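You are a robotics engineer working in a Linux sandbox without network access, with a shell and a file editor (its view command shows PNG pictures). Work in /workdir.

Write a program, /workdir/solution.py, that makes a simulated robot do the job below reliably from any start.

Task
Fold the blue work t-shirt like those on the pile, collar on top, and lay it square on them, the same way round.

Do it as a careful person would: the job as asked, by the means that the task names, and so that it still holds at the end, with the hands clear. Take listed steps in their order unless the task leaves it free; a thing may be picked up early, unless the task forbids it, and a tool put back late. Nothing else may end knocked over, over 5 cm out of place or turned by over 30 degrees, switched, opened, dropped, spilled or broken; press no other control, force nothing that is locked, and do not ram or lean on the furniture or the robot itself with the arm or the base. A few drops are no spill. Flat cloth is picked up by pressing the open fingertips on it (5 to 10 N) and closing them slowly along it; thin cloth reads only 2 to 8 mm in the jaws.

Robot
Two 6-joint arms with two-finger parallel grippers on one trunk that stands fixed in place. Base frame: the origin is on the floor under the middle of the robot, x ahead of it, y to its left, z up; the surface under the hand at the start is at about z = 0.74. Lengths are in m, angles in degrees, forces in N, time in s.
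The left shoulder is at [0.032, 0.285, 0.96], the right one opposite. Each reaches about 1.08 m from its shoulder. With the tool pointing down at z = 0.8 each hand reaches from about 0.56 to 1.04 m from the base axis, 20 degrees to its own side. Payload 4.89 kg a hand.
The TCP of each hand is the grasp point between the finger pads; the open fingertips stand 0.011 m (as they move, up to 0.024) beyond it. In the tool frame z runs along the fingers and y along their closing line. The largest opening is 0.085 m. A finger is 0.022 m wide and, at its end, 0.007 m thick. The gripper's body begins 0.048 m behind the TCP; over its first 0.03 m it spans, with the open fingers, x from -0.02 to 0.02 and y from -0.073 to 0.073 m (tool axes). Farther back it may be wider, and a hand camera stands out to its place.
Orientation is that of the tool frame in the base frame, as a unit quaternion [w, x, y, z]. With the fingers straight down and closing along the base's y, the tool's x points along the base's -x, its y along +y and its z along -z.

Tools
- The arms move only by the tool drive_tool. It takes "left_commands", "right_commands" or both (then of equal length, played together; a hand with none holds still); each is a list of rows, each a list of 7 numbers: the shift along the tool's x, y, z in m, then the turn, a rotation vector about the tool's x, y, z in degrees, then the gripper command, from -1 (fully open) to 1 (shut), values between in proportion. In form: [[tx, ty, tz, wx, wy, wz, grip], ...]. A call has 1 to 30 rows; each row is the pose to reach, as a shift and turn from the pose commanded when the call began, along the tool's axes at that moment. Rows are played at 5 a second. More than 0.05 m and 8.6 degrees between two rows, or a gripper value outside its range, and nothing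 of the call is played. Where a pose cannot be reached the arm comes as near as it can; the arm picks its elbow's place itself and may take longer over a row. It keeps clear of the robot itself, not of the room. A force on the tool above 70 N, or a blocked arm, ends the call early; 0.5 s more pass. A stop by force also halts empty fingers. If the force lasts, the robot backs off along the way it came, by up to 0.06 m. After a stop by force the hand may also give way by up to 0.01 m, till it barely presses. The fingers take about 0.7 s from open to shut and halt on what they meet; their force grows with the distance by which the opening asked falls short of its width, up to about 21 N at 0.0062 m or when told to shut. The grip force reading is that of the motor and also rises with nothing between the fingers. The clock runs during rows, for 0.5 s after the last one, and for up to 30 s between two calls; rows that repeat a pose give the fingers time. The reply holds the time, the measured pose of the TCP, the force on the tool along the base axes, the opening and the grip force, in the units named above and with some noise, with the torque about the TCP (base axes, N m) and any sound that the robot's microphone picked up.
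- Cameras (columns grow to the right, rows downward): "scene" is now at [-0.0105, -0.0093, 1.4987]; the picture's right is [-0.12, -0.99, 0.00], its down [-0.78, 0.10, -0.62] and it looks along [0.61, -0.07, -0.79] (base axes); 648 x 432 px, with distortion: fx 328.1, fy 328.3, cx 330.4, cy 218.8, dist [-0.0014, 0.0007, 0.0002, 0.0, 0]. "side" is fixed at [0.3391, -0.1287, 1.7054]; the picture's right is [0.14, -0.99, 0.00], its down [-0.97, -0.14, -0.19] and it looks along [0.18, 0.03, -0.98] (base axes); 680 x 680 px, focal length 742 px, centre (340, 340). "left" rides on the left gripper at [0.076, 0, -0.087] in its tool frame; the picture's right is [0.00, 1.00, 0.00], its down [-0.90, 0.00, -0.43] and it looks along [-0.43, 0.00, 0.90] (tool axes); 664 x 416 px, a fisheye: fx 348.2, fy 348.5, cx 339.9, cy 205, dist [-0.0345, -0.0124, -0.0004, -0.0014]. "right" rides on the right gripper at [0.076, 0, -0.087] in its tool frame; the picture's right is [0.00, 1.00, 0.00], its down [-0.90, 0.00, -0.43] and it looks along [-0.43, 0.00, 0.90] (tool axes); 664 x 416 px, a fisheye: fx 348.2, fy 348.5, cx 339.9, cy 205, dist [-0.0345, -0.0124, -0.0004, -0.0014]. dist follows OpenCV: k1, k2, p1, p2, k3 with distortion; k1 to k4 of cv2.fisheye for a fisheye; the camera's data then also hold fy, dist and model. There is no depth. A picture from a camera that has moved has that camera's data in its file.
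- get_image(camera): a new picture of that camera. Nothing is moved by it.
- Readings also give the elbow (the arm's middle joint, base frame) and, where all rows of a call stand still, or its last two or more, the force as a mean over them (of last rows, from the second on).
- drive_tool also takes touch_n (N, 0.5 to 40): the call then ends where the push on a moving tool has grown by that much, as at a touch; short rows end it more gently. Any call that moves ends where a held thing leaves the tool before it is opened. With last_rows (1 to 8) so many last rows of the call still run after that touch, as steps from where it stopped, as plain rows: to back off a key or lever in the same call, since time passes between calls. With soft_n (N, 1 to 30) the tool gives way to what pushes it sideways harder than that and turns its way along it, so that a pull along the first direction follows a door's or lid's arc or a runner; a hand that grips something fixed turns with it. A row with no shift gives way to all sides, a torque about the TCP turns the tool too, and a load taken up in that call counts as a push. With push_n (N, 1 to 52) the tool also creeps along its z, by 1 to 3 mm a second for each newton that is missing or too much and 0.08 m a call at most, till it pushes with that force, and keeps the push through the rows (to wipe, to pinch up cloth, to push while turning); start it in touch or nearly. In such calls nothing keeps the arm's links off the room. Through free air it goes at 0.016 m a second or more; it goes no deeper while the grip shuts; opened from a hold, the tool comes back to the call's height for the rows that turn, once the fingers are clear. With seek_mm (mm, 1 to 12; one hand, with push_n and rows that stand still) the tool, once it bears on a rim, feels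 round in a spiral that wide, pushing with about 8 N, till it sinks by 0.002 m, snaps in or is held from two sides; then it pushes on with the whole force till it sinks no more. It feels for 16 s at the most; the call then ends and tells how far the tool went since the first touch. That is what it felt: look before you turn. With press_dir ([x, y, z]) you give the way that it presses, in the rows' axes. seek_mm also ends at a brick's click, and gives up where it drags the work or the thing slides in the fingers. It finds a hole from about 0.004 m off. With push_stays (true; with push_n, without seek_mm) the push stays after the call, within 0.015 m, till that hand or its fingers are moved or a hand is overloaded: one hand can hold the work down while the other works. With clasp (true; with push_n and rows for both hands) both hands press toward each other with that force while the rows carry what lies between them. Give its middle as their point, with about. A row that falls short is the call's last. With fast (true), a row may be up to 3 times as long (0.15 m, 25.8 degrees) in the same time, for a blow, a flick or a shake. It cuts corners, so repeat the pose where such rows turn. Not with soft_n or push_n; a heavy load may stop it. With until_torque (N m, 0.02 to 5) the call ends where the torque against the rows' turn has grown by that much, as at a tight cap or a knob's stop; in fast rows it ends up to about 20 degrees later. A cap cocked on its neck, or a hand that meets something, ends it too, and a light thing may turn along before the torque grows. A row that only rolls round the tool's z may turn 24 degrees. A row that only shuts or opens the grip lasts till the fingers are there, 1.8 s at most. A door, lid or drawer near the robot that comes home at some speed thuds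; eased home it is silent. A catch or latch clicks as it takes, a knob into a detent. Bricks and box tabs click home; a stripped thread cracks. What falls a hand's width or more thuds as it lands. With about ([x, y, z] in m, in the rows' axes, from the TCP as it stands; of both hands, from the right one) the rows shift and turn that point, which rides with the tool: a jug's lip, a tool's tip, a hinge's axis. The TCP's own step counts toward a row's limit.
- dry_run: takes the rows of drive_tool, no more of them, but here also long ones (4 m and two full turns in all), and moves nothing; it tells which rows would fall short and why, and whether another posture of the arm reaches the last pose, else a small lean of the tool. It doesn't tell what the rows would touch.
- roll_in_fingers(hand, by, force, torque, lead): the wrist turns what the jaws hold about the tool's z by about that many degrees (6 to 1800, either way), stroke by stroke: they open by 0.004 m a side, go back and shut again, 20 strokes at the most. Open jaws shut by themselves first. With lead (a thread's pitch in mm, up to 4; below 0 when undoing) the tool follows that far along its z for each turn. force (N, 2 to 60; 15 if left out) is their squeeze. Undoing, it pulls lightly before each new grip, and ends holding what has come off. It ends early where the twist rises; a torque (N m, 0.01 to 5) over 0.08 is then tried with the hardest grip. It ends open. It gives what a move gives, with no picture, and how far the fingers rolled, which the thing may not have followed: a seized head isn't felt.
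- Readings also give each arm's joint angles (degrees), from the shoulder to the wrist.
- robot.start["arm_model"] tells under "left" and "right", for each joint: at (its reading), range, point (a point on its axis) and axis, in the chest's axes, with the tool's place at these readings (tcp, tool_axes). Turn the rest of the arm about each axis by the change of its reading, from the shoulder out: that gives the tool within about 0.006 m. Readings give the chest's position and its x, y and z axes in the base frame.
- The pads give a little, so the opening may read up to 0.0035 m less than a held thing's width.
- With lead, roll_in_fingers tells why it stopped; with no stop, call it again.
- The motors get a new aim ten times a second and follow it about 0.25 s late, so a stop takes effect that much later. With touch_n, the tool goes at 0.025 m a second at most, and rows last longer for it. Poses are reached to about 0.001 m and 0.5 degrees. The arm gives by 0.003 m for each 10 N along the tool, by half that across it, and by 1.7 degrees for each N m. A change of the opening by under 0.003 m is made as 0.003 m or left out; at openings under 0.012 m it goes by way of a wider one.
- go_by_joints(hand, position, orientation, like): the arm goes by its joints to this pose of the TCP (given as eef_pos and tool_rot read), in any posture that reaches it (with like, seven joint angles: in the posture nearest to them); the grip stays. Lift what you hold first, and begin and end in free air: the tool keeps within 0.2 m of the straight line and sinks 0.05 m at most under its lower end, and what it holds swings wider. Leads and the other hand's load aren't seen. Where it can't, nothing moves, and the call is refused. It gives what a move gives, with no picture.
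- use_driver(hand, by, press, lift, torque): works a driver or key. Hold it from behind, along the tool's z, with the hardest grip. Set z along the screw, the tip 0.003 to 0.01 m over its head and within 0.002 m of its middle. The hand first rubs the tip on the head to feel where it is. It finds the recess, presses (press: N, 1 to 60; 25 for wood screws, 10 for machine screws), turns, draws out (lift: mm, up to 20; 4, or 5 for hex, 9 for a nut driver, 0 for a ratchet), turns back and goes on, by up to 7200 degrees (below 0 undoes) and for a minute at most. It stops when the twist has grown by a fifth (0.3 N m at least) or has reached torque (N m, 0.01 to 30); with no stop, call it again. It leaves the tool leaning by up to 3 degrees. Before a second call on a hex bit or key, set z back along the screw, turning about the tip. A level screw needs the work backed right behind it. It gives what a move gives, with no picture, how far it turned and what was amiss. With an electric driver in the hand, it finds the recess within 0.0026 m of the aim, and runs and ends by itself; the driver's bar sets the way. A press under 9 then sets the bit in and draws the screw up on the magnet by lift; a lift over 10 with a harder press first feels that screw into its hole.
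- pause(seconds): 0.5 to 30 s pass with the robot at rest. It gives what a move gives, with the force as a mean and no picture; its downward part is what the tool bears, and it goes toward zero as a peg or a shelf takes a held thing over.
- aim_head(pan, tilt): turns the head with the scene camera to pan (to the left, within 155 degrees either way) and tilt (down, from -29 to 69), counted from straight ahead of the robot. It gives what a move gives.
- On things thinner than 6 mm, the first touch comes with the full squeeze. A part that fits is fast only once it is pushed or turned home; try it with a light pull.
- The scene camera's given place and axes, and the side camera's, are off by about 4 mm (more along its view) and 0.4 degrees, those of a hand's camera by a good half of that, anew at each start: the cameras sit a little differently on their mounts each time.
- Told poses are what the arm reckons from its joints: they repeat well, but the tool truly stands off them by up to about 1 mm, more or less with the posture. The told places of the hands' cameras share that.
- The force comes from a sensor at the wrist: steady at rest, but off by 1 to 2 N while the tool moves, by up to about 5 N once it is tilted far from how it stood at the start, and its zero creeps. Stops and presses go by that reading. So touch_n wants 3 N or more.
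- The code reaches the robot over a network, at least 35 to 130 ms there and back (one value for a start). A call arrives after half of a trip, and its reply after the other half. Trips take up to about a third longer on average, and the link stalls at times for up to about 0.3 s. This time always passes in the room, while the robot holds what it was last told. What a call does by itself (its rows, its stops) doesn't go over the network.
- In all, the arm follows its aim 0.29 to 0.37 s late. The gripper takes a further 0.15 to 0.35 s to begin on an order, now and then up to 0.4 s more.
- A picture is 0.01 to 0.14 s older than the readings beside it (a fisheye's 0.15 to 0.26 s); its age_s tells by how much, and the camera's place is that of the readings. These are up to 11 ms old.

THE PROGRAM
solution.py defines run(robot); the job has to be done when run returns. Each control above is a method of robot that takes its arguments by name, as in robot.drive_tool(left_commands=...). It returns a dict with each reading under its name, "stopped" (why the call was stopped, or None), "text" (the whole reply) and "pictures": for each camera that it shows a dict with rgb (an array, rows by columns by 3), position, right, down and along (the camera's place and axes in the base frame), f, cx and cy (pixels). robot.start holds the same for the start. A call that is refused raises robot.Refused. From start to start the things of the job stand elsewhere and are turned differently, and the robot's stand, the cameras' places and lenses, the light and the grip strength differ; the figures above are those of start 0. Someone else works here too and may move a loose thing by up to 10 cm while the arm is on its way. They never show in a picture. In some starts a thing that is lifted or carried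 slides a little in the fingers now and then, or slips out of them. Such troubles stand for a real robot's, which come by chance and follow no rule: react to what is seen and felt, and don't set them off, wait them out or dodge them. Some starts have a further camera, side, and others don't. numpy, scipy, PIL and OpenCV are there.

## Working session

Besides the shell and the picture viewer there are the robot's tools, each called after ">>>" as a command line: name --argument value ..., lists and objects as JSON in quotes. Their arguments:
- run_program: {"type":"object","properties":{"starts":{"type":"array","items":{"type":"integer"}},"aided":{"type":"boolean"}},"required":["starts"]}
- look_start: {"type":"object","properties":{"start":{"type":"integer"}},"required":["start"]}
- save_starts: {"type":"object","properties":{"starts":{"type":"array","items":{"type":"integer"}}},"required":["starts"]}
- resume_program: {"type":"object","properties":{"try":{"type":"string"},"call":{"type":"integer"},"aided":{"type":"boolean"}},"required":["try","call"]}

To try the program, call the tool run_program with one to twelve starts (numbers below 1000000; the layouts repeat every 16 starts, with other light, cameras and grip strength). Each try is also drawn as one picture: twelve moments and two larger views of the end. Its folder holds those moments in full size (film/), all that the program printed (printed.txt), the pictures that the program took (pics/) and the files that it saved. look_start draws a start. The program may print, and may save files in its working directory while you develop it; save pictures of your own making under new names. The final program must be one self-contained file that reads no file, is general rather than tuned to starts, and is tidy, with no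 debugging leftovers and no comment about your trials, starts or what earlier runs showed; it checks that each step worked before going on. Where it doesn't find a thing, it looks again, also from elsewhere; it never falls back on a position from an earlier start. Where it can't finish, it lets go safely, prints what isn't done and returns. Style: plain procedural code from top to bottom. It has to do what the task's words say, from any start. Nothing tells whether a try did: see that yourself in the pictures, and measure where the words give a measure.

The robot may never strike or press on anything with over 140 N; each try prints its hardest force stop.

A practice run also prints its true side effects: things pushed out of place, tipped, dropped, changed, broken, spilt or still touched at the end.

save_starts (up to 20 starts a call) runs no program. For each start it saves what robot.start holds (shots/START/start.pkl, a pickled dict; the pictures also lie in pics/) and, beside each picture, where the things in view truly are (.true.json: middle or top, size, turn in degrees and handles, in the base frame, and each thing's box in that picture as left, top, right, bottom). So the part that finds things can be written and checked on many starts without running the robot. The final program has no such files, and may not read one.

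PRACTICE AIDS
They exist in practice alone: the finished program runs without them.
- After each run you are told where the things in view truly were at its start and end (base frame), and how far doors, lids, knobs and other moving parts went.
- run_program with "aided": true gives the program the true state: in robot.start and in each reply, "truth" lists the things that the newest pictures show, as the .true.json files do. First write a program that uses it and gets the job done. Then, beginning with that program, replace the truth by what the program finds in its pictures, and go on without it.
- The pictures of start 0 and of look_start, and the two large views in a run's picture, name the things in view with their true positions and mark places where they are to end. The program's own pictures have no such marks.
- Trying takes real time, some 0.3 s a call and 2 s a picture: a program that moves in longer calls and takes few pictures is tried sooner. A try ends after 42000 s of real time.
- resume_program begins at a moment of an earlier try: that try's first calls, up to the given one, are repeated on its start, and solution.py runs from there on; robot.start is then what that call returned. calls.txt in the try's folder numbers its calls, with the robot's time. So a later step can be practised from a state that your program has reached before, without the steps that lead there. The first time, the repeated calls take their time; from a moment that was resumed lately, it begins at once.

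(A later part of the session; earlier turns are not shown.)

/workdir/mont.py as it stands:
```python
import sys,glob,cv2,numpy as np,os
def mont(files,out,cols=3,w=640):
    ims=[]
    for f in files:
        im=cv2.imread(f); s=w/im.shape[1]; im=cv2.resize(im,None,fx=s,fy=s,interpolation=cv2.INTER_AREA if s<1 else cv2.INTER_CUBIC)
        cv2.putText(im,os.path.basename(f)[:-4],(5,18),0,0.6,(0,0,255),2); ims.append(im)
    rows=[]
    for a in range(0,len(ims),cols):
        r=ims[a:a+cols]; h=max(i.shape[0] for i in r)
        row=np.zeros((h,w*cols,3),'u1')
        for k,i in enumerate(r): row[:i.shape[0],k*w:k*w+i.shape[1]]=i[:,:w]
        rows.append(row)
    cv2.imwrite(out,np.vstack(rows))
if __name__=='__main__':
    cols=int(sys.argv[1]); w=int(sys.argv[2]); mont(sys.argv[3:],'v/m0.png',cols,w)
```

```bash
cd /workdir && python3 mont.py 2 900 runs/011_start0/d00[1-6]*.png; ls runs/011_start0/pics | grep png | tr '\n' ' '; cat runs/011_start0/log.txt | sed -n '/close collars/,$p' | cut -c1-200
```

```text
000_left.png 000_right.png 000_scene.png 000_side.png 003_scene.png 005_scene.png 006_right.png 008_scene.png 010_right.png 013_right.png 020_scene.png 023_scene.png 025_left.png 034_scene.png 038_scene.png 042_right.png 051_scene.png 055_scene.png 059_left.png 068_scene.png 072_scene.png 075_right.png 076_left.png 085_scene.png 091_left.png 092_right.png 094_scene.png 095_side.png 103_left.png 104_right.png 105_scene.png 106_side.png 116_right.png 118_right.png 120_right.png 121_scene.png 122_side.png 128_right.png 130_right.png 132_right.png 135_scene.png 136_side.png close collars [(7.6, [0.755, -0.162, 87.6])] [0.729, -0.169, 89.94]
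flat [0.755, -0.162, 90.76] length 0.655 skew -2.709 corner [0.526, 0.5]
   truth scene [[0.942, 0.431, 0.765], [0.558, 0.494, 0.742], [0.392, -0.018, 0.741], [0.782, -0.029, 0.754]] [0.757, -0.142, 0.742] 0.8 0.769
   pic 26 scene
t=134.6 n=8 real=17 | l [0.89  0.475 0.766] F[-0.4, -0.2, 8.9] w=0.0408 | r [ 0.898 -0.115  0.765] F[-0.1, -0.2, 5.1] w=0.0405
t=136.9 n=2 real=56 | l [0.891 0.475 0.768] F[3.4, 0.2, 13.2] w=0.006 | r [ 0.898 -0.115  0.766] F[0.8, 0.1, 8.7] w=0.0039
t=140.0 n=11 real=70 | l [0.661 0.471 1.   ] F[0.7, -0.5, -0.3] w=0.0024 | r [ 0.668 -0.117  1.   ] F[0.2, 0.4, -0.8] w=0.0039
t=143.1 n=11 real=74 | l [0.88  0.468 0.77 ] F[0.2, 1.0, 2.9] w=0.0024 | r [ 0.887 -0.11   0.77 ] F[-0.3, 0.0, 1.6] w=0.0039
t=145.0 n=2 real=30 | l [0.879 0.468 0.803] F[0.6, 0.0, -0.5] w=0.0303 | r [ 0.887 -0.11   0.803] F[0.0, 0.0, -0.2] w=0.03
t=146.8 n=5 real=1 | l [0.716 0.448 0.932] F[1.0, 0.1, 0.4] w=0.0405 | r [ 0.724 -0.113  0.932] F[0.5, 0.0, -0.1] w=0.0399
   truth left [[0.866, 0.469, 0.742], [0.565, 0.49, 0.742], [0.402, -0.024, 0.741], [0.755, -0.035, 0.751]] [0.757, -0.152, 0.742] 0.67 0.78
   pic 27 left
   truth right [[0.866, 0.469, 0.742], [0.565, 0.49, 0.742], [0.402, -0.024, 0.741], [0.755, -0.035, 0.751]] [0.757, -0.152, 0.742] 0.67 0.78
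   pic 28 right
close collars [(8.9, [0.758, -0.17, 93.094])] [0.755, -0.162, 90.76]
half [0.758, -0.17, 90.76] far top -0.178 length 0.646
   truth scene [[0.866, 0.469, 0.742], [0.565, 0.49, 0.742], [0.402, -0.024, 0.741], [0.755, -0.035, 0.751]] [0.757, -0.152, 0.742] 0.67 0.78
   pic 29 scene
t=150.9 n=7 real=50 | l [0.625 0.481 0.765] F[-0.2, 0.1, 11.5] w=0.0411 | r [ 0.633 -0.126  0.764] F[-1.0, -0.2, 6.9] w=0.0405
t=153.0 n=2 real=55 | l [0.624 0.48  0.767] F[1.2, -0.3, 11.5] w=0.0039 | r [ 0.634 -0.126  0.766] F[0.5, 0.2, 10.3] w=0.0039
t=156.0 n=11 real=64 | l [0.853 0.475 0.998] F[0.3, -0.1, -0.4] w=0.0039 | r [ 0.862 -0.116  0.998] F[0.1, 0.4, -0.7] w=0.0036
t=159.1 n=11 real=72 | l [0.635 0.466 0.771] F[1.8, 0.0, 3.7] w=0.0039 | r [ 0.644 -0.112  0.771] F[1.4, -0.8, 5.9] w=0.0039
t=160.3 n=2 real=24 | l [0.634 0.465 0.802] F[0.4, 0.4, 0.6] w=0.03 | r [ 0.641 -0.112  0.801] F[-0.1, -0.1, -0.3] w=0.03
t=162.9 n=9 real=6 | l [0.422 0.622 1.051] F[0.2, 0.6, 0.2] w=0.0447 | r [ 0.641 -0.112  0.801] F[0.3, 0.2, -0.2] w=0.03
t=164.5 n=4 real=1 | l [0.421 0.622 1.05 ] F[0.6, 0.1, 0.7] w=0.0447 | r [ 0.758 -0.12   0.933] F[-0.1, 0.2, -0.2] w=0.0399
   truth right [[0.864, 0.47, 0.742], [0.705, 0.493, 0.742], [0.76, -0.033, 0.741], [0.86, -0.026, 0.764]] [0.753, -0.148, 0.742] 0.39 0.79
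   pic 30 right
close collars [(8.4, [0.755, -0.166, 87.689])] [0.758, -0.17, 90.76]
strip [0.755, -0.166, 90.76] {'left': (np.float64(0.17202592592592594), 0.047), 'right': (np.float64(-0.10904560185185194), 0.047)}
t=168.5 n=15 real=2 | l [0.421 0.621 1.05 ] F[0.8, 0.0, 0.7] w=0.0447 | r [ 0.474 -0.515  1.16 ] F[0.3, 0.1, -0.4] w=0.0852
   truth right [[0.864, 0.47, 0.742], [0.705, 0.493, 0.742], [0.76, -0.033, 0.741], [0.86, -0.026, 0.764]] [0.753, -0.148, 0.742] 0.39 0.79
   pic 31 right
pile seen [0.663, -0.516, 0.634] 0.275 [([0.542, -0.512, 0.769], 1.0), ([0.559, -0.508, 0.749], -2.0)]
t=171.2 n=4 real=1 | l [0.421 0.622 1.05 ] F[0.4, 0.4, 0.2] w=0.0447 | r [ 0.592 -0.518  1.159] F[-0.2, 0.0, 0.0] w=0.0852
   truth right [[0.864, 0.47, 0.742], [0.705, 0.493, 0.742], [0.76, -0.033, 0.741], [0.86, -0.026, 0.764]] [0.753, -0.148, 0.742] 0.39 0.79
   pic 32 right
pile seen [0.665, -0.514, 1.184] 0.276 [([0.542, -0.512, 0.769], 1.0), ([0.559, -0.508, 0.749], -2.0)]
   truth scene [[0.864, 0.47, 0.742], [0.705, 0.493, 0.742], [0.76, -0.033, 0.741], [0.86, -0.026, 0.764]] [0.753, -0.148, 0.742] 0.39 0.79
   pic 33 scene
t=175.3 n=14 real=2 | l [0.421 0.622 1.05 ] F[0.3, -0.1, 0.5] w=0.0447 | r [ 0.671 -0.707  0.804] F[0.4, 0.0, 0.3] w=0.0801
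t=180.5 n=17 real=6 | l [0.421 0.622 1.05 ] F[0.4, -0.1, 0.2] w=0.0447 | r [ 0.679 -0.506  0.758] F[-0.4, -1.0, -0.1] w=0.0801
t=182.3 n=5 real=1 | l [0.421 0.622 1.05 ] F[0.2, 0.3, 0.1] w=0.0447 | r [ 0.683 -0.556  0.913] F[0.2, -0.3, -0.2] w=0.0801
t=185.5 n=12 real=2 | l [0.421 0.622 1.05 ] F[0.1, 0.2, 0.3] w=0.0447 | r [ 0.596 -0.361  1.16 ] F[0.4, -0.1, 0.0] w=0.0852
   truth right [[0.864, 0.47, 0.742], [0.705, 0.493, 0.742], [0.76, -0.033, 0.741], [0.86, -0.026, 0.764]] [0.753, -0.148, 0.742] 0.39 0.79
   pic 34 right
t=187.1 n=3 real=1 | l [0.421 0.622 1.05 ] F[0.3, 0.0, 0.5] w=0.0447 | r [ 0.596 -0.36   1.16 ] F[0.1, -0.2, 0.0] w=0.0852
   truth right [[0.864, 0.47, 0.742], [0.705, 0.493, 0.742], [0.76, -0.033, 0.741], [0.86, -0.026, 0.764]] [0.753, -0.148, 0.742] 0.39 0.79
   pic 35 right
t=188.7 n=3 real=1 | l [0.421 0.622 1.05 ] F[0.2, 0.3, 0.4] w=0.0447 | r [ 0.595 -0.36   1.16 ] F[0.2, -0.1, -0.1] w=0.0852
   truth right [[0.864, 0.47, 0.742], [0.705, 0.493, 0.742], [0.76, -0.033, 0.741], [0.86, -0.026, 0.764]] [0.753, -0.148, 0.742] 0.39 0.79
   pic 36 right
TROUBLE the pile cannot be made out
t=190.4 n=4 real=1 | l [0.421 0.62  1.05 ] F[0.3, 0.3, -0.1] w=0.0447 | r [ 0.42  -0.4    1.049] F[0.0, -0.2, 0.1] w=0.0453
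   truth scene [[0.864, 0.47, 0.742], [0.705, 0.493, 0.742], [0.76, -0.033, 0.741], [0.86, -0.026, 0.764]] [0.753, -0.148, 0.742] 0.39 0.79
   pic 37 scene
```

View /workdir/v/m0.png

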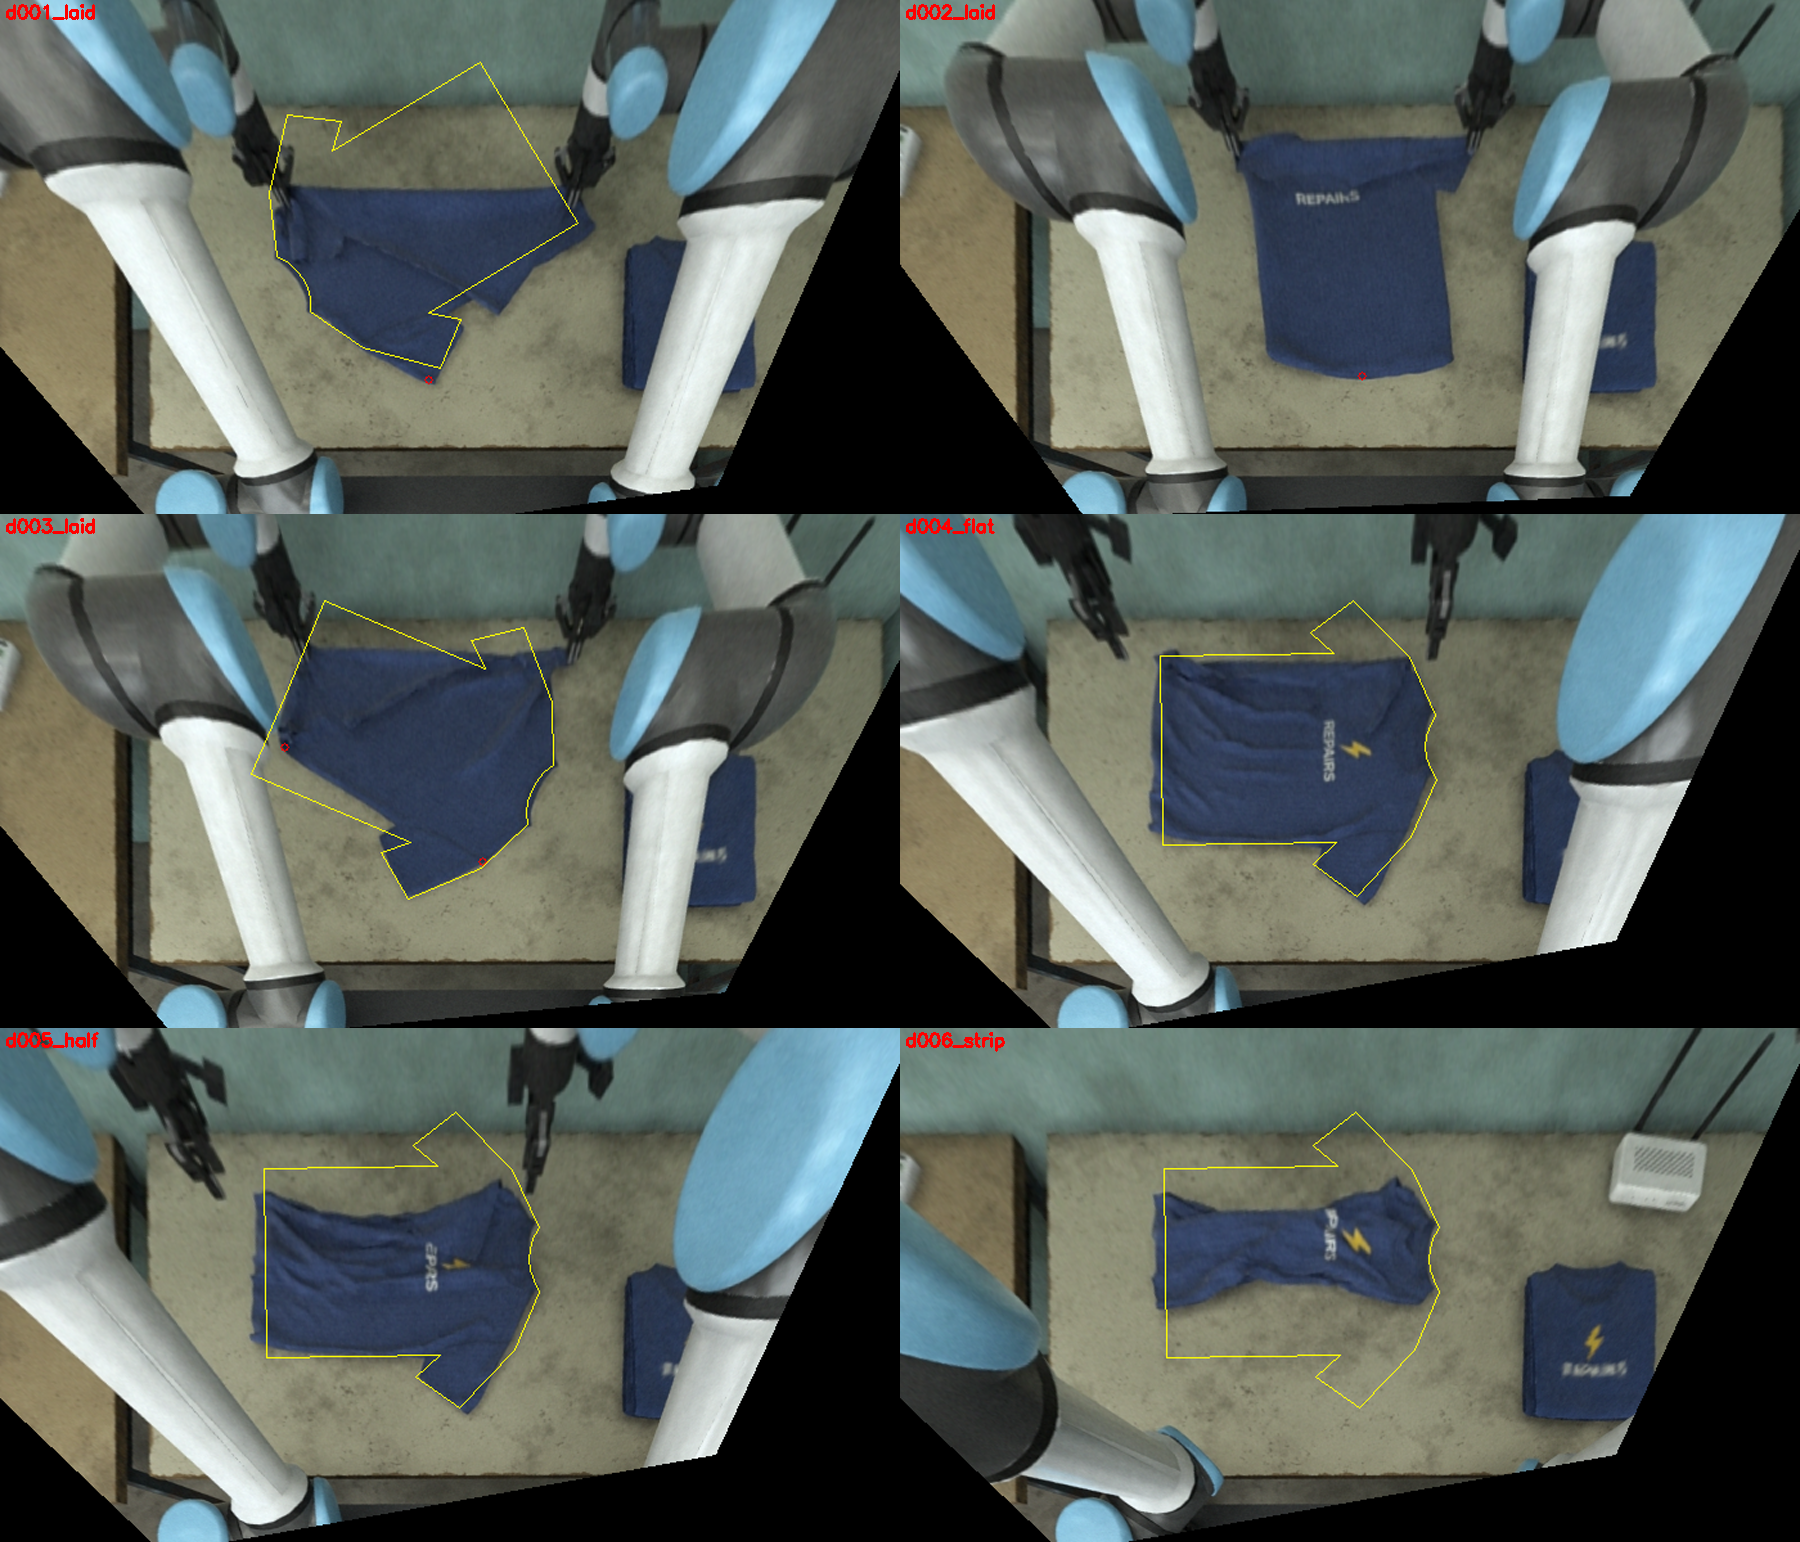

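```bash
cd /workdir && python3 mont.py 3 640 runs/011_start0/pics/{095_side,106_side,122_side,091_left,092_right,118_right}.png
```

```text
(no output)
```

View /workdir/v/m0.png

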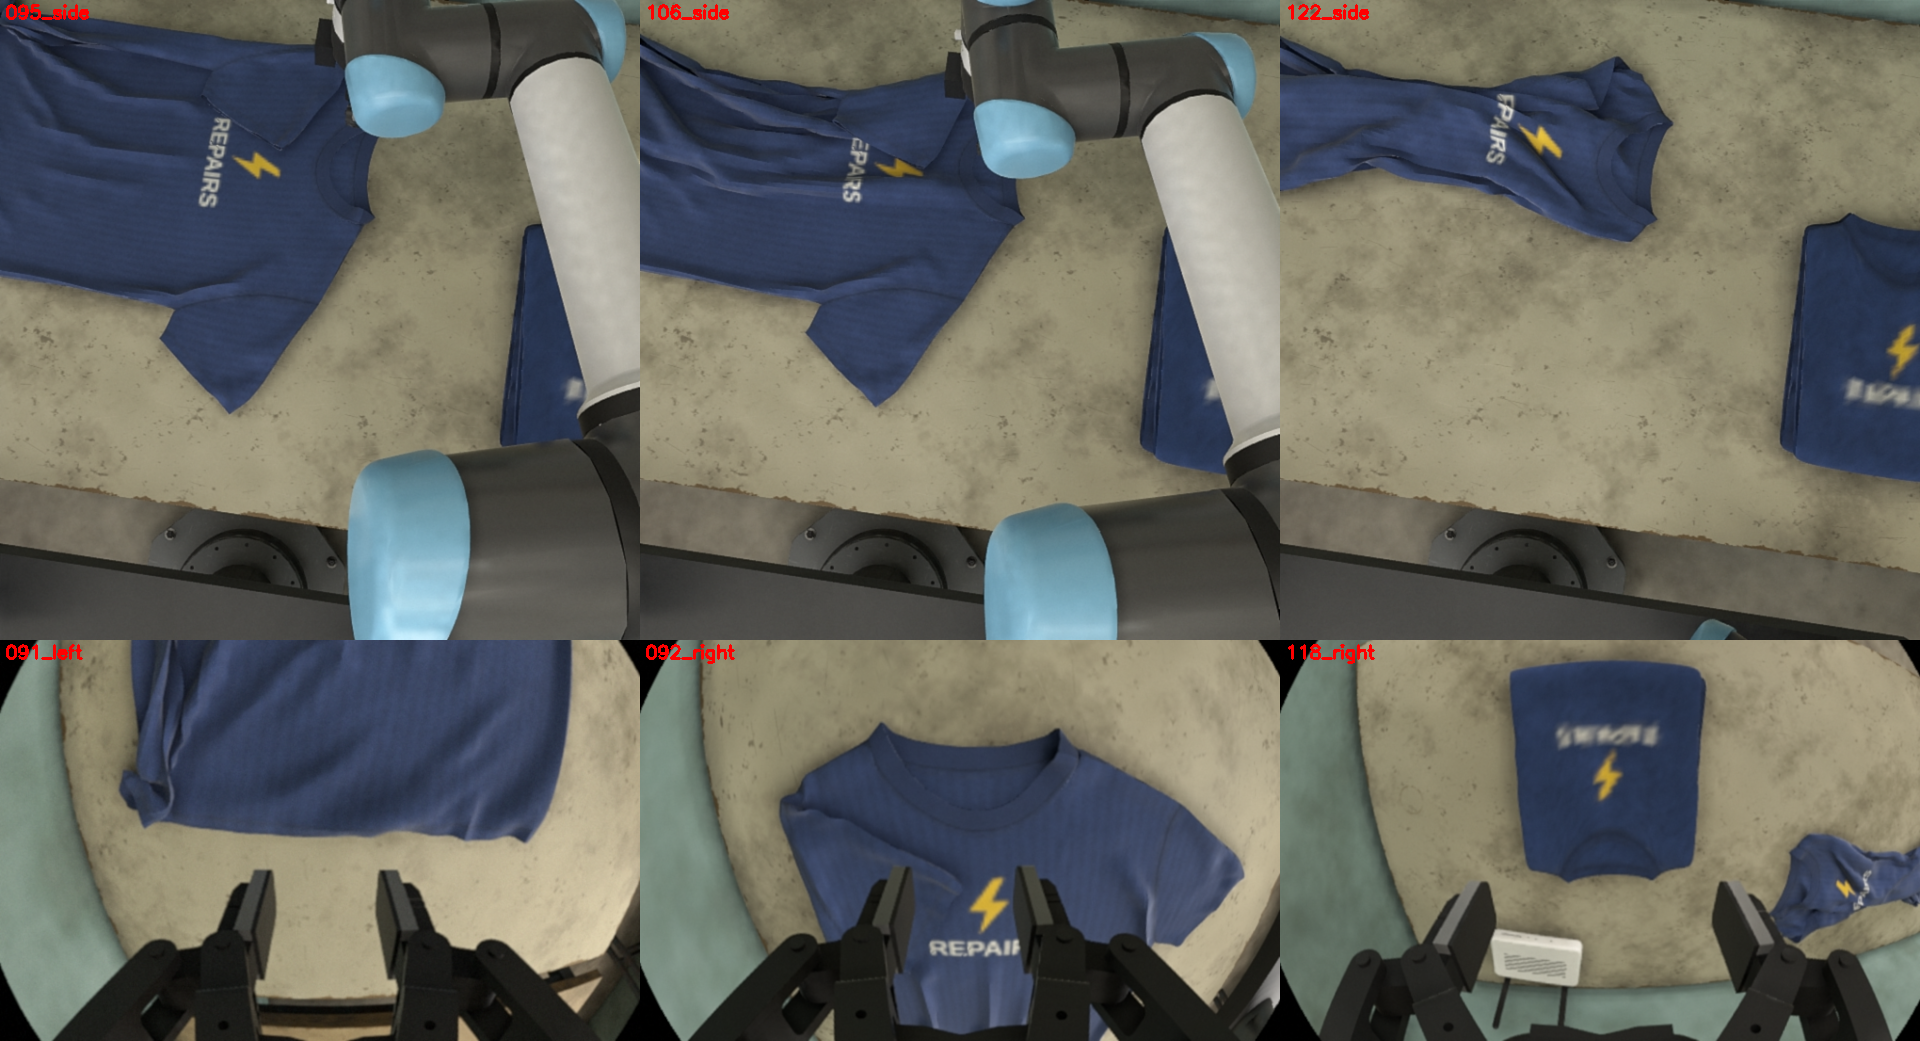

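```bash
cd /workdir && cat > laid.py <<'E'
import sys,glob,cv2,numpy as np,os
run=sys.argv[1]; ks=sys.argv[2:]
rows=[]
for k in ks:
    ims=[]
    for f in sorted(glob.glob(f'runs/{run}_start{k}/d*.png'))[:6]:
        im=cv2.imread(f)[30:380,110:520]; im=cv2.resize(im,None,fx=0.8,fy=0.8,interpolation=cv2.INTER_AREA)
        im=np.clip(im.astype(float)*1.35,0,255).astype('u1')
        cv2.putText(im,k+' '+os.path.basename(f)[:-4],(5,18),0,0.6,(0,0,255),2); ims.append(im)
    while len(ims)<6: ims.append(ims[0]*0)
    rows.append(np.hstack(ims))
cv2.imwrite('v/m0.png',np.vstack(rows))
E
python3 laid.py 011 1 2 5 6 8 9; cp v/m0.png v/m1.png;  python3 laid.py 011 11 13 14 15; grep -h "real=" runs/006_start12/log.txt | head -20 | cut -c1-40
```

```text
t=2.3 n=8 real=1.3 stop=None | l [0.45 0
t=6.8 n=8 real=1.3 stop=None | l [0.45 0
t=9.2 n=8 real=1.4 stop=None | l [0.45 0
t=14.5 n=23 real=2.8 stop=None | l [0.45
t=16.8 n=8 real=1.5 stop=None | l [0.45 
t=20.7 n=16 real=2.1 stop=None | l [0.45
t=24.7 n=12 real=2.1 stop=None | l [0.6 
t=26.1 n=3 real=0.7 stop=None | l [0.6  
t=27.4 n=3 real=0.9 stop=None | l [ 0.60
t=28.5 n=2 real=0.6 stop=None | l [ 0.6 
t=29.6 n=2 real=0.7 stop=None | l [ 0.60
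t=33.4 n=11 real=2.0 stop=None | l [0.48
t=35.8 n=8 real=1.4 stop=None | l [0.489
t=38.0 n=7 real=1.2 stop=None | l [0.8  
t=40.4 n=7 real=1.2 stop=None | l [ 0.80
t=42.6 n=7 real=1.3 stop=None | l [0.798
t=43.7 n=2 real=0.6 stop=None | l [0.751
t=46.7 n=7 real=1.6 stop=None | l [7.500
t=49.7 n=7 real=1.8 stop=None | l [0.75 
t=50.8 n=2 real=0.6 stop=None | l [0.701
```

View /workdir/v/m1.png

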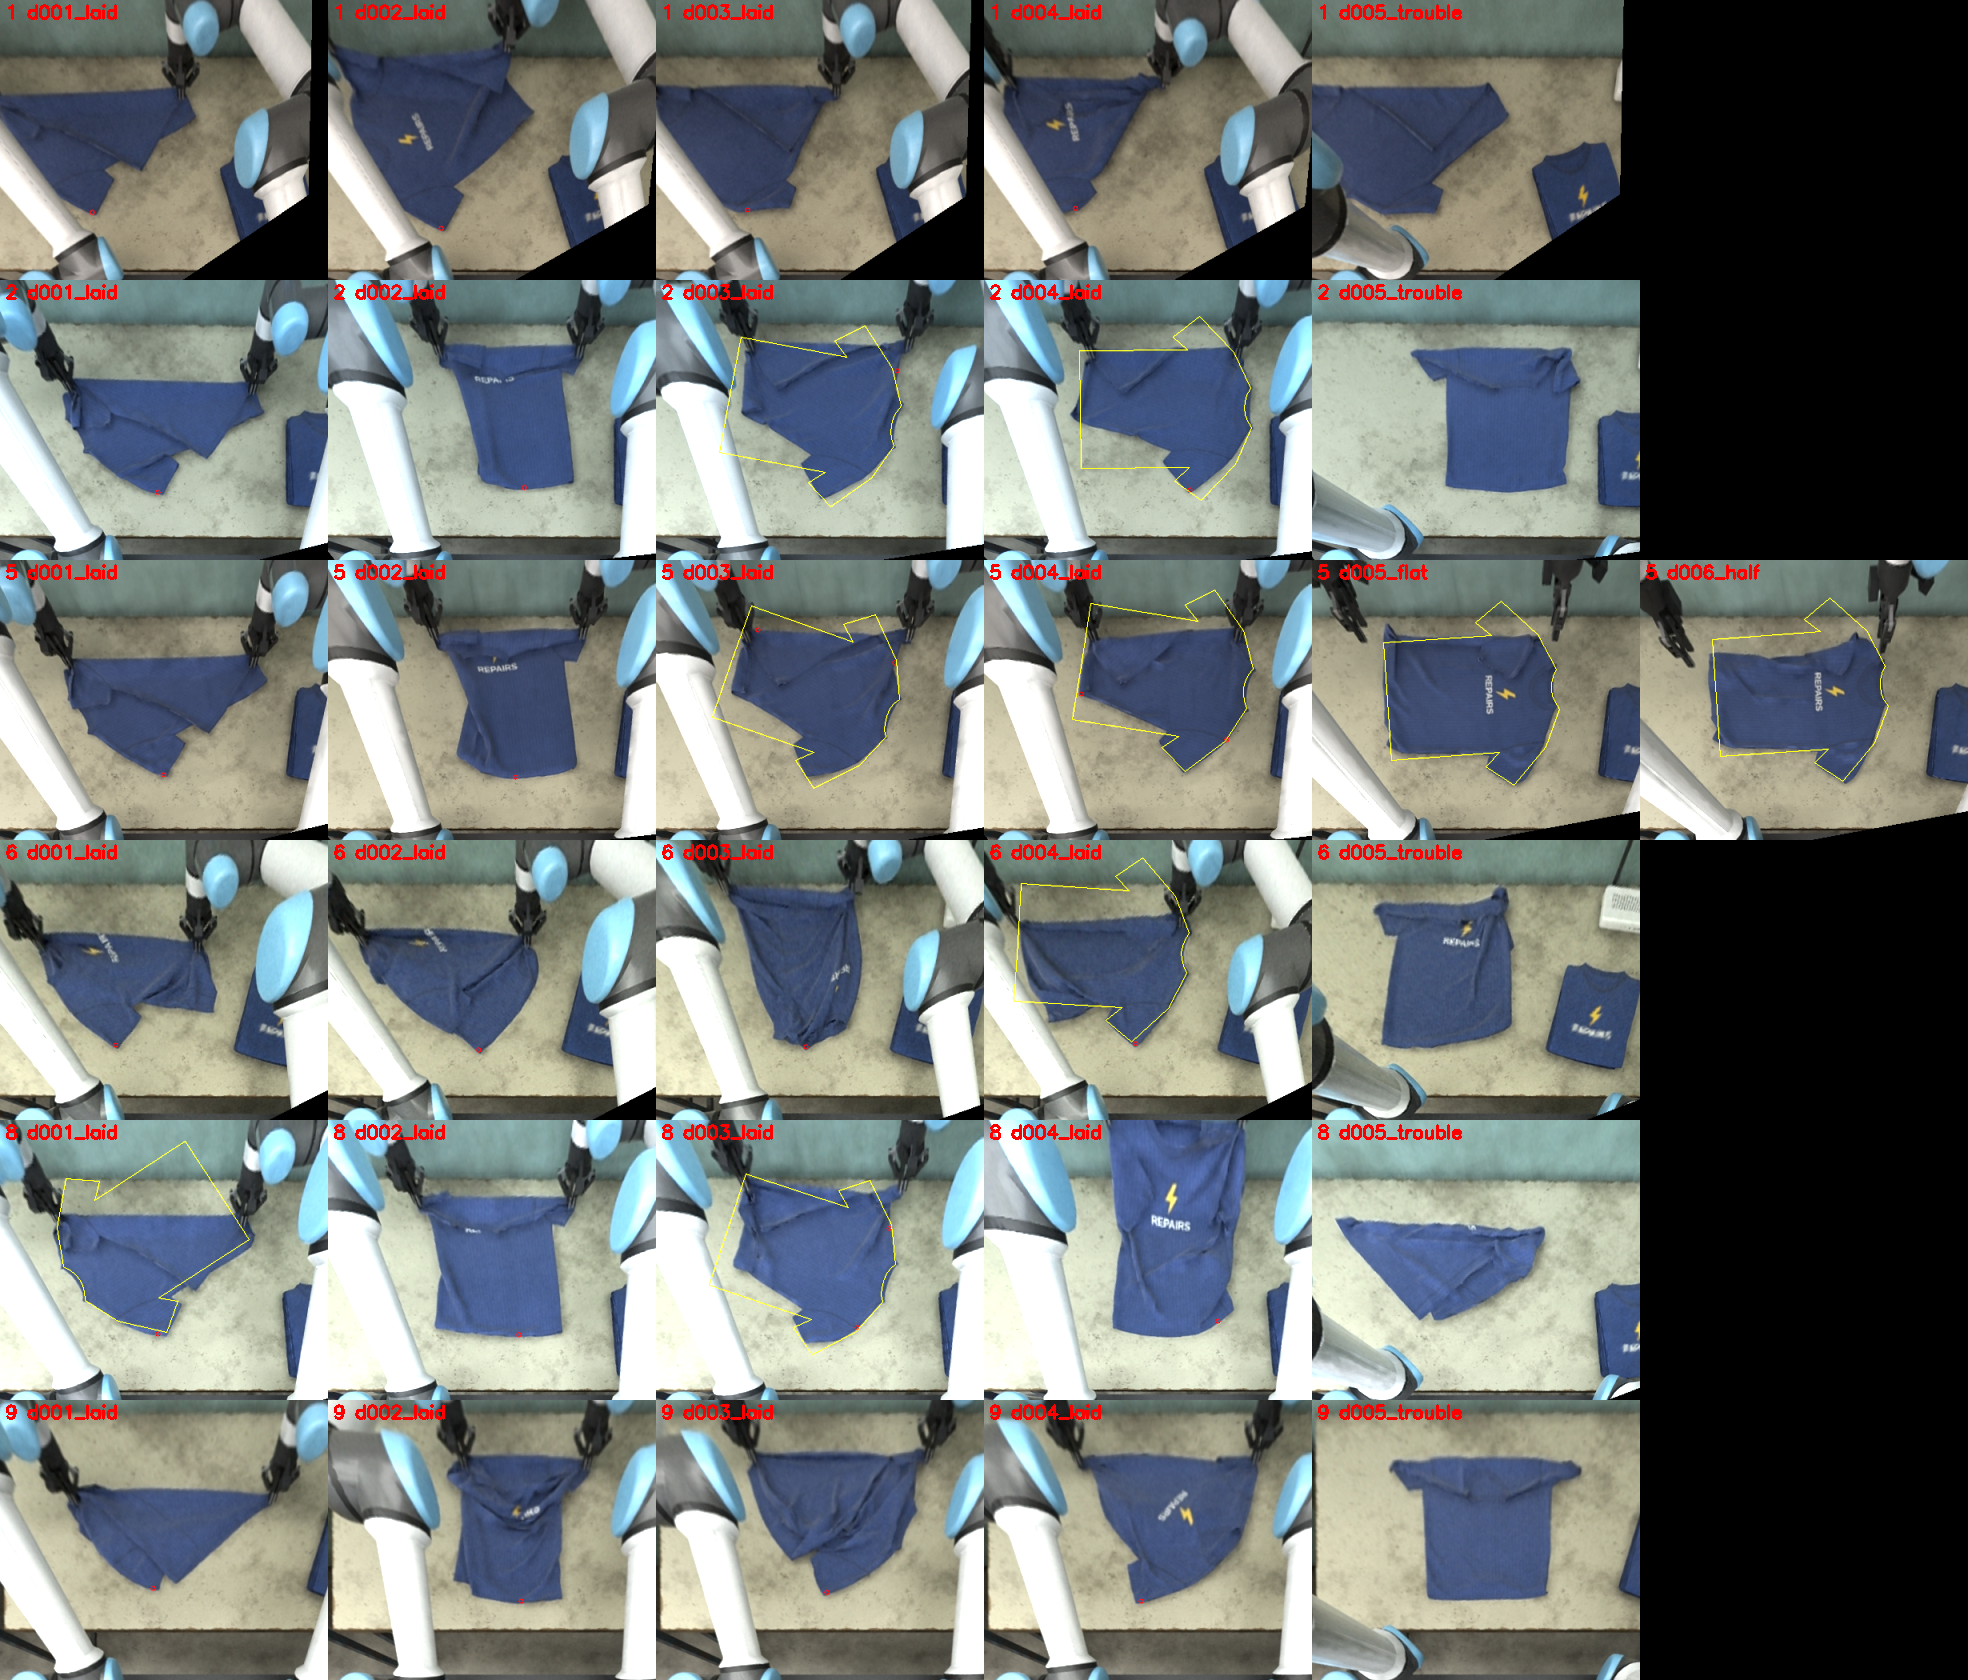

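View /workdir/v/m0.png

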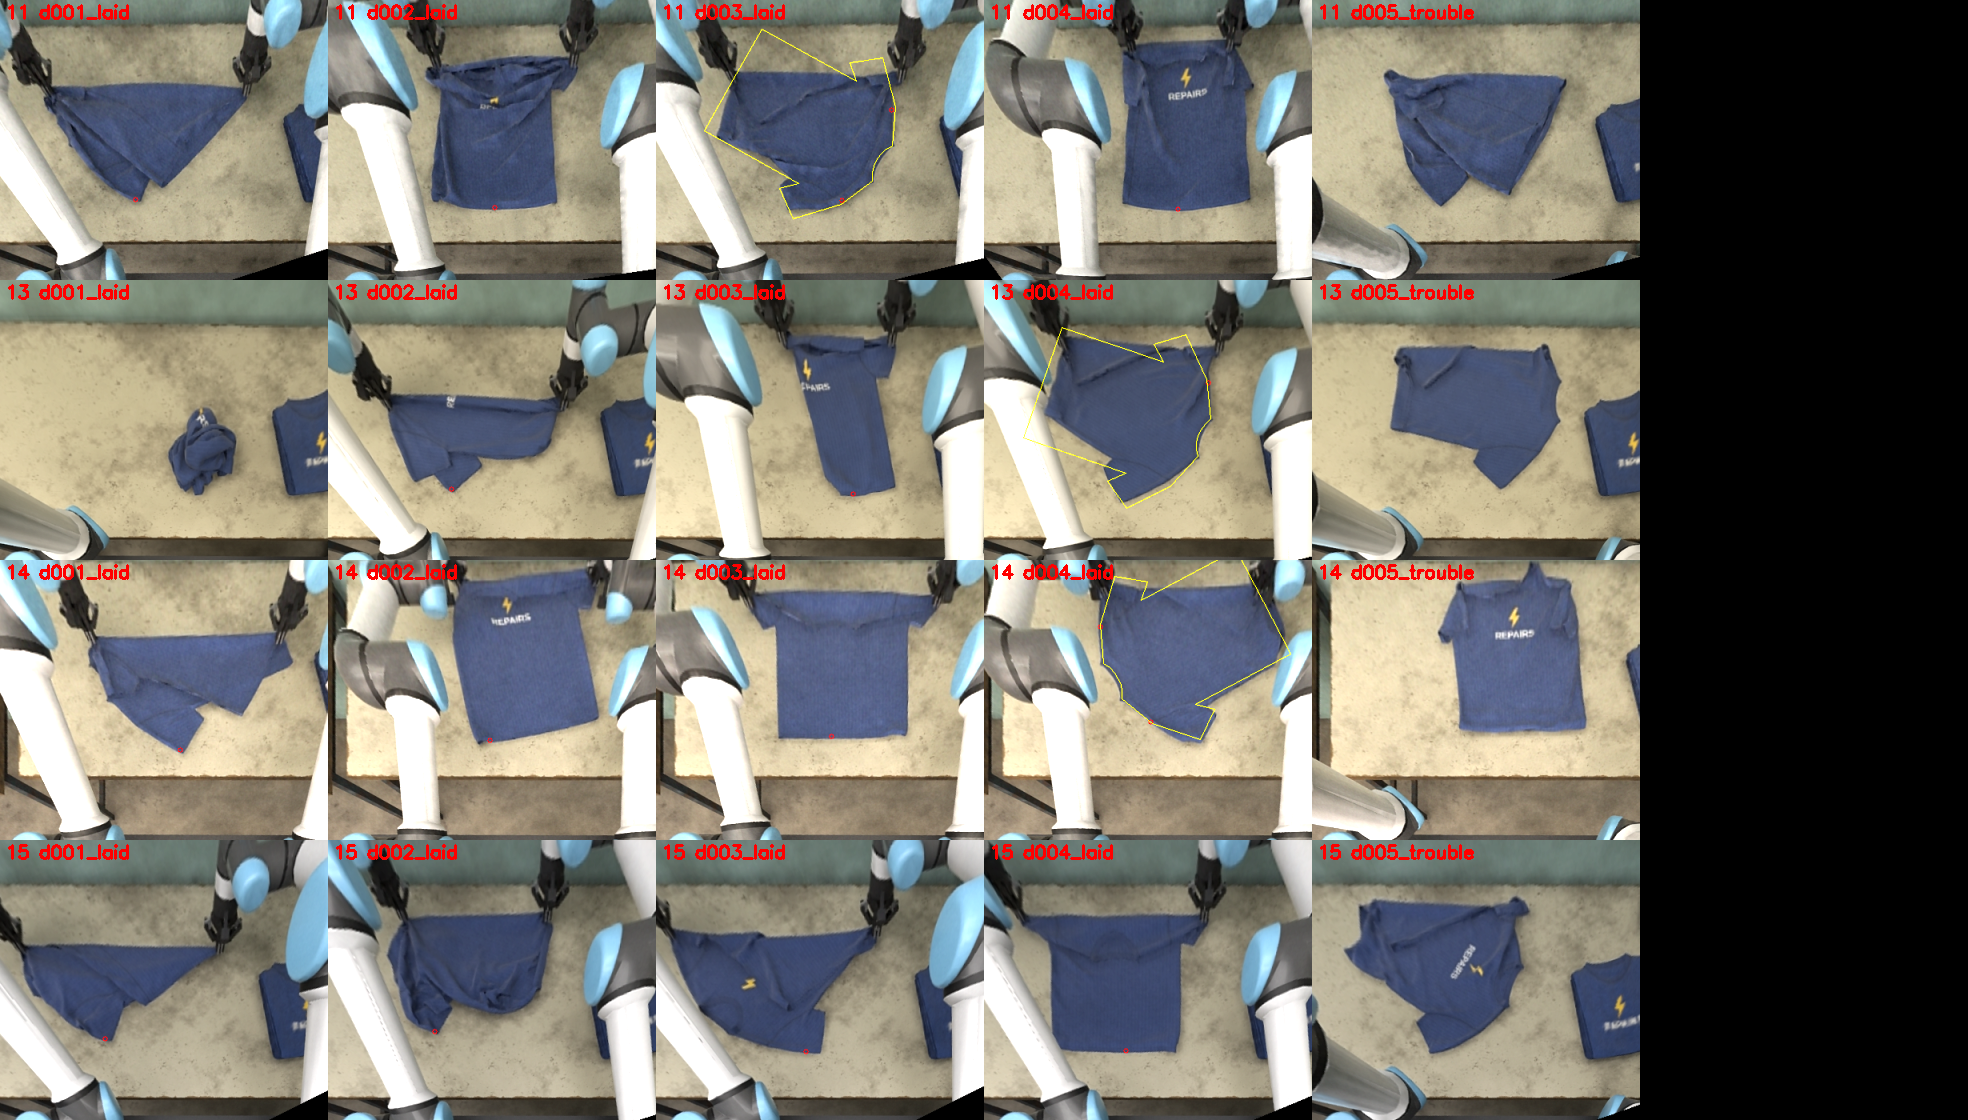

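```bash
cd /workdir && ls runs/008_start0 runs/007_start0 | tr '\n' ' '; python3 - <<'E'
import glob,re,numpy as np
for f in sorted(glob.glob('runs/00[578]_start*/log.txt'))+sorted(glob.glob('runs/011_start*/log.txt')):
    L=open(f).read().split('\n'); hands=None
    for i,l in enumerate(L):
        if l.startswith('t='):
            m=re.findall(r'[lr] \[([^\]]*)\]',l)
            if len(m)==2: hands=[np.array(x.split(),float) for x in m]
        if 'truth scene' in l and hands:
            m=re.search(r'(\[\[.*\]\])',l)
            if not m: continue
            c=np.array(eval(m.group(1)))
            d=[np.linalg.norm(c-h,axis=1) for h in hands]
            if {int(d[0].argmin()),int(d[1].argmin())}=={0,1} and max(x.min() for x in d)<0.08: print(f,i,hands,l[:160])
E
```

```text
runs/007_start0: calls.txt film film.png log.txt pics printed.txt solution.py  runs/008_start0: calls.txt d001_laid.png d002_laid.png d003_laid.png d004_end.png film film.png log.txt pics printed.txt solution.py runs/008_start0/log.txt 57 [array([0.553, 0.254, 1.446]), array([ 0.551, -0.117,  1.45 ])]    truth scene [[0.578, 0.236, 1.429], [0.547, -0.115, 1.438], [0.616, -0.105, 0.884], [0.541, 0.297, 0.863]] [0.559, 0.068, 0.758] 0.1 1.445
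runs/008_start0/log.txt 60 [array([0.949, 0.183, 0.846]), array([ 0.952, -0.182,  0.848])]    truth scene [[0.973, 0.167, 0.828], [0.946, -0.182, 0.836], [0.55, -0.158, 0.741], [0.457, 0.248, 0.755]] [0.356, -0.004, 0.742] 0.67 0.841
runs/008_start14/log.txt 57 [array([0.554, 0.237, 1.444]), array([ 0.549, -0.151,  1.447])]    truth scene [[0.545, 0.234, 1.418], [0.55, -0.15, 1.428], [0.572, -0.153, 0.875], [0.548, 0.187, 0.9]] [0.58, 0.089, 0.774] 0.1 1.442
runs/008_start14/log.txt 60 [array([1.072, 0.194, 0.819]), array([ 1.072, -0.19 ,  0.819])]    truth scene [[1.077, 0.189, 0.792], [1.081, -0.188, 0.802], [0.642, -0.2, 0.741], [0.625, 0.133, 0.747]] [0.502, 0.075, 0.742] 0.71 0.833
```

```bash
cd /workdir && ls runs/008_start0/pics runs/008_start14/pics | grep png | tr '\n' ' '; ls runs/008_start14/*.png
```

```text
000_left.png 000_right.png 000_scene.png 000_side.png 003_scene.png 005_scene.png 006_right.png 008_scene.png 010_right.png 017_scene.png 021_scene.png 023_left.png 033_scene.png 037_scene.png 038_side.png 042_right.png 051_scene.png 055_scene.png 056_side.png 060_left.png 068_scene.png 072_scene.png 073_side.png 077_scene.png 000_left.png 000_right.png 000_scene.png 000_side.png 003_scene.png 005_scene.png 006_right.png 008_scene.png 010_right.png 017_scene.png 020_scene.png 022_left.png 031_scene.png 035_scene.png 036_side.png 039_right.png 049_scene.png 053_scene.png 054_side.png 058_left.png 066_scene.png 070_scene.png 071_side.png 075_scene.png runs/008_start14/d001_laid.png
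runs/008_start14/d002_laid.png
runs/008_start14/d003_laid.png
runs/008_start14/d004_end.png
runs/008_start14/film.png
```

```bash
cd /workdir && python3 mont.py 3 640 runs/008_start0/pics/{068_scene,072_scene,073_side}.png runs/008_start14/pics/{066_scene,070_scene,071_side}.png runs/011_start8/pics/$(ls runs/011_start8/pics | grep scene.png | sed -n '12,14p' | head -1) $(ls runs/011_start8/pics/*scene.png | sed -n '13,14p')
```

```text
(no output)
```

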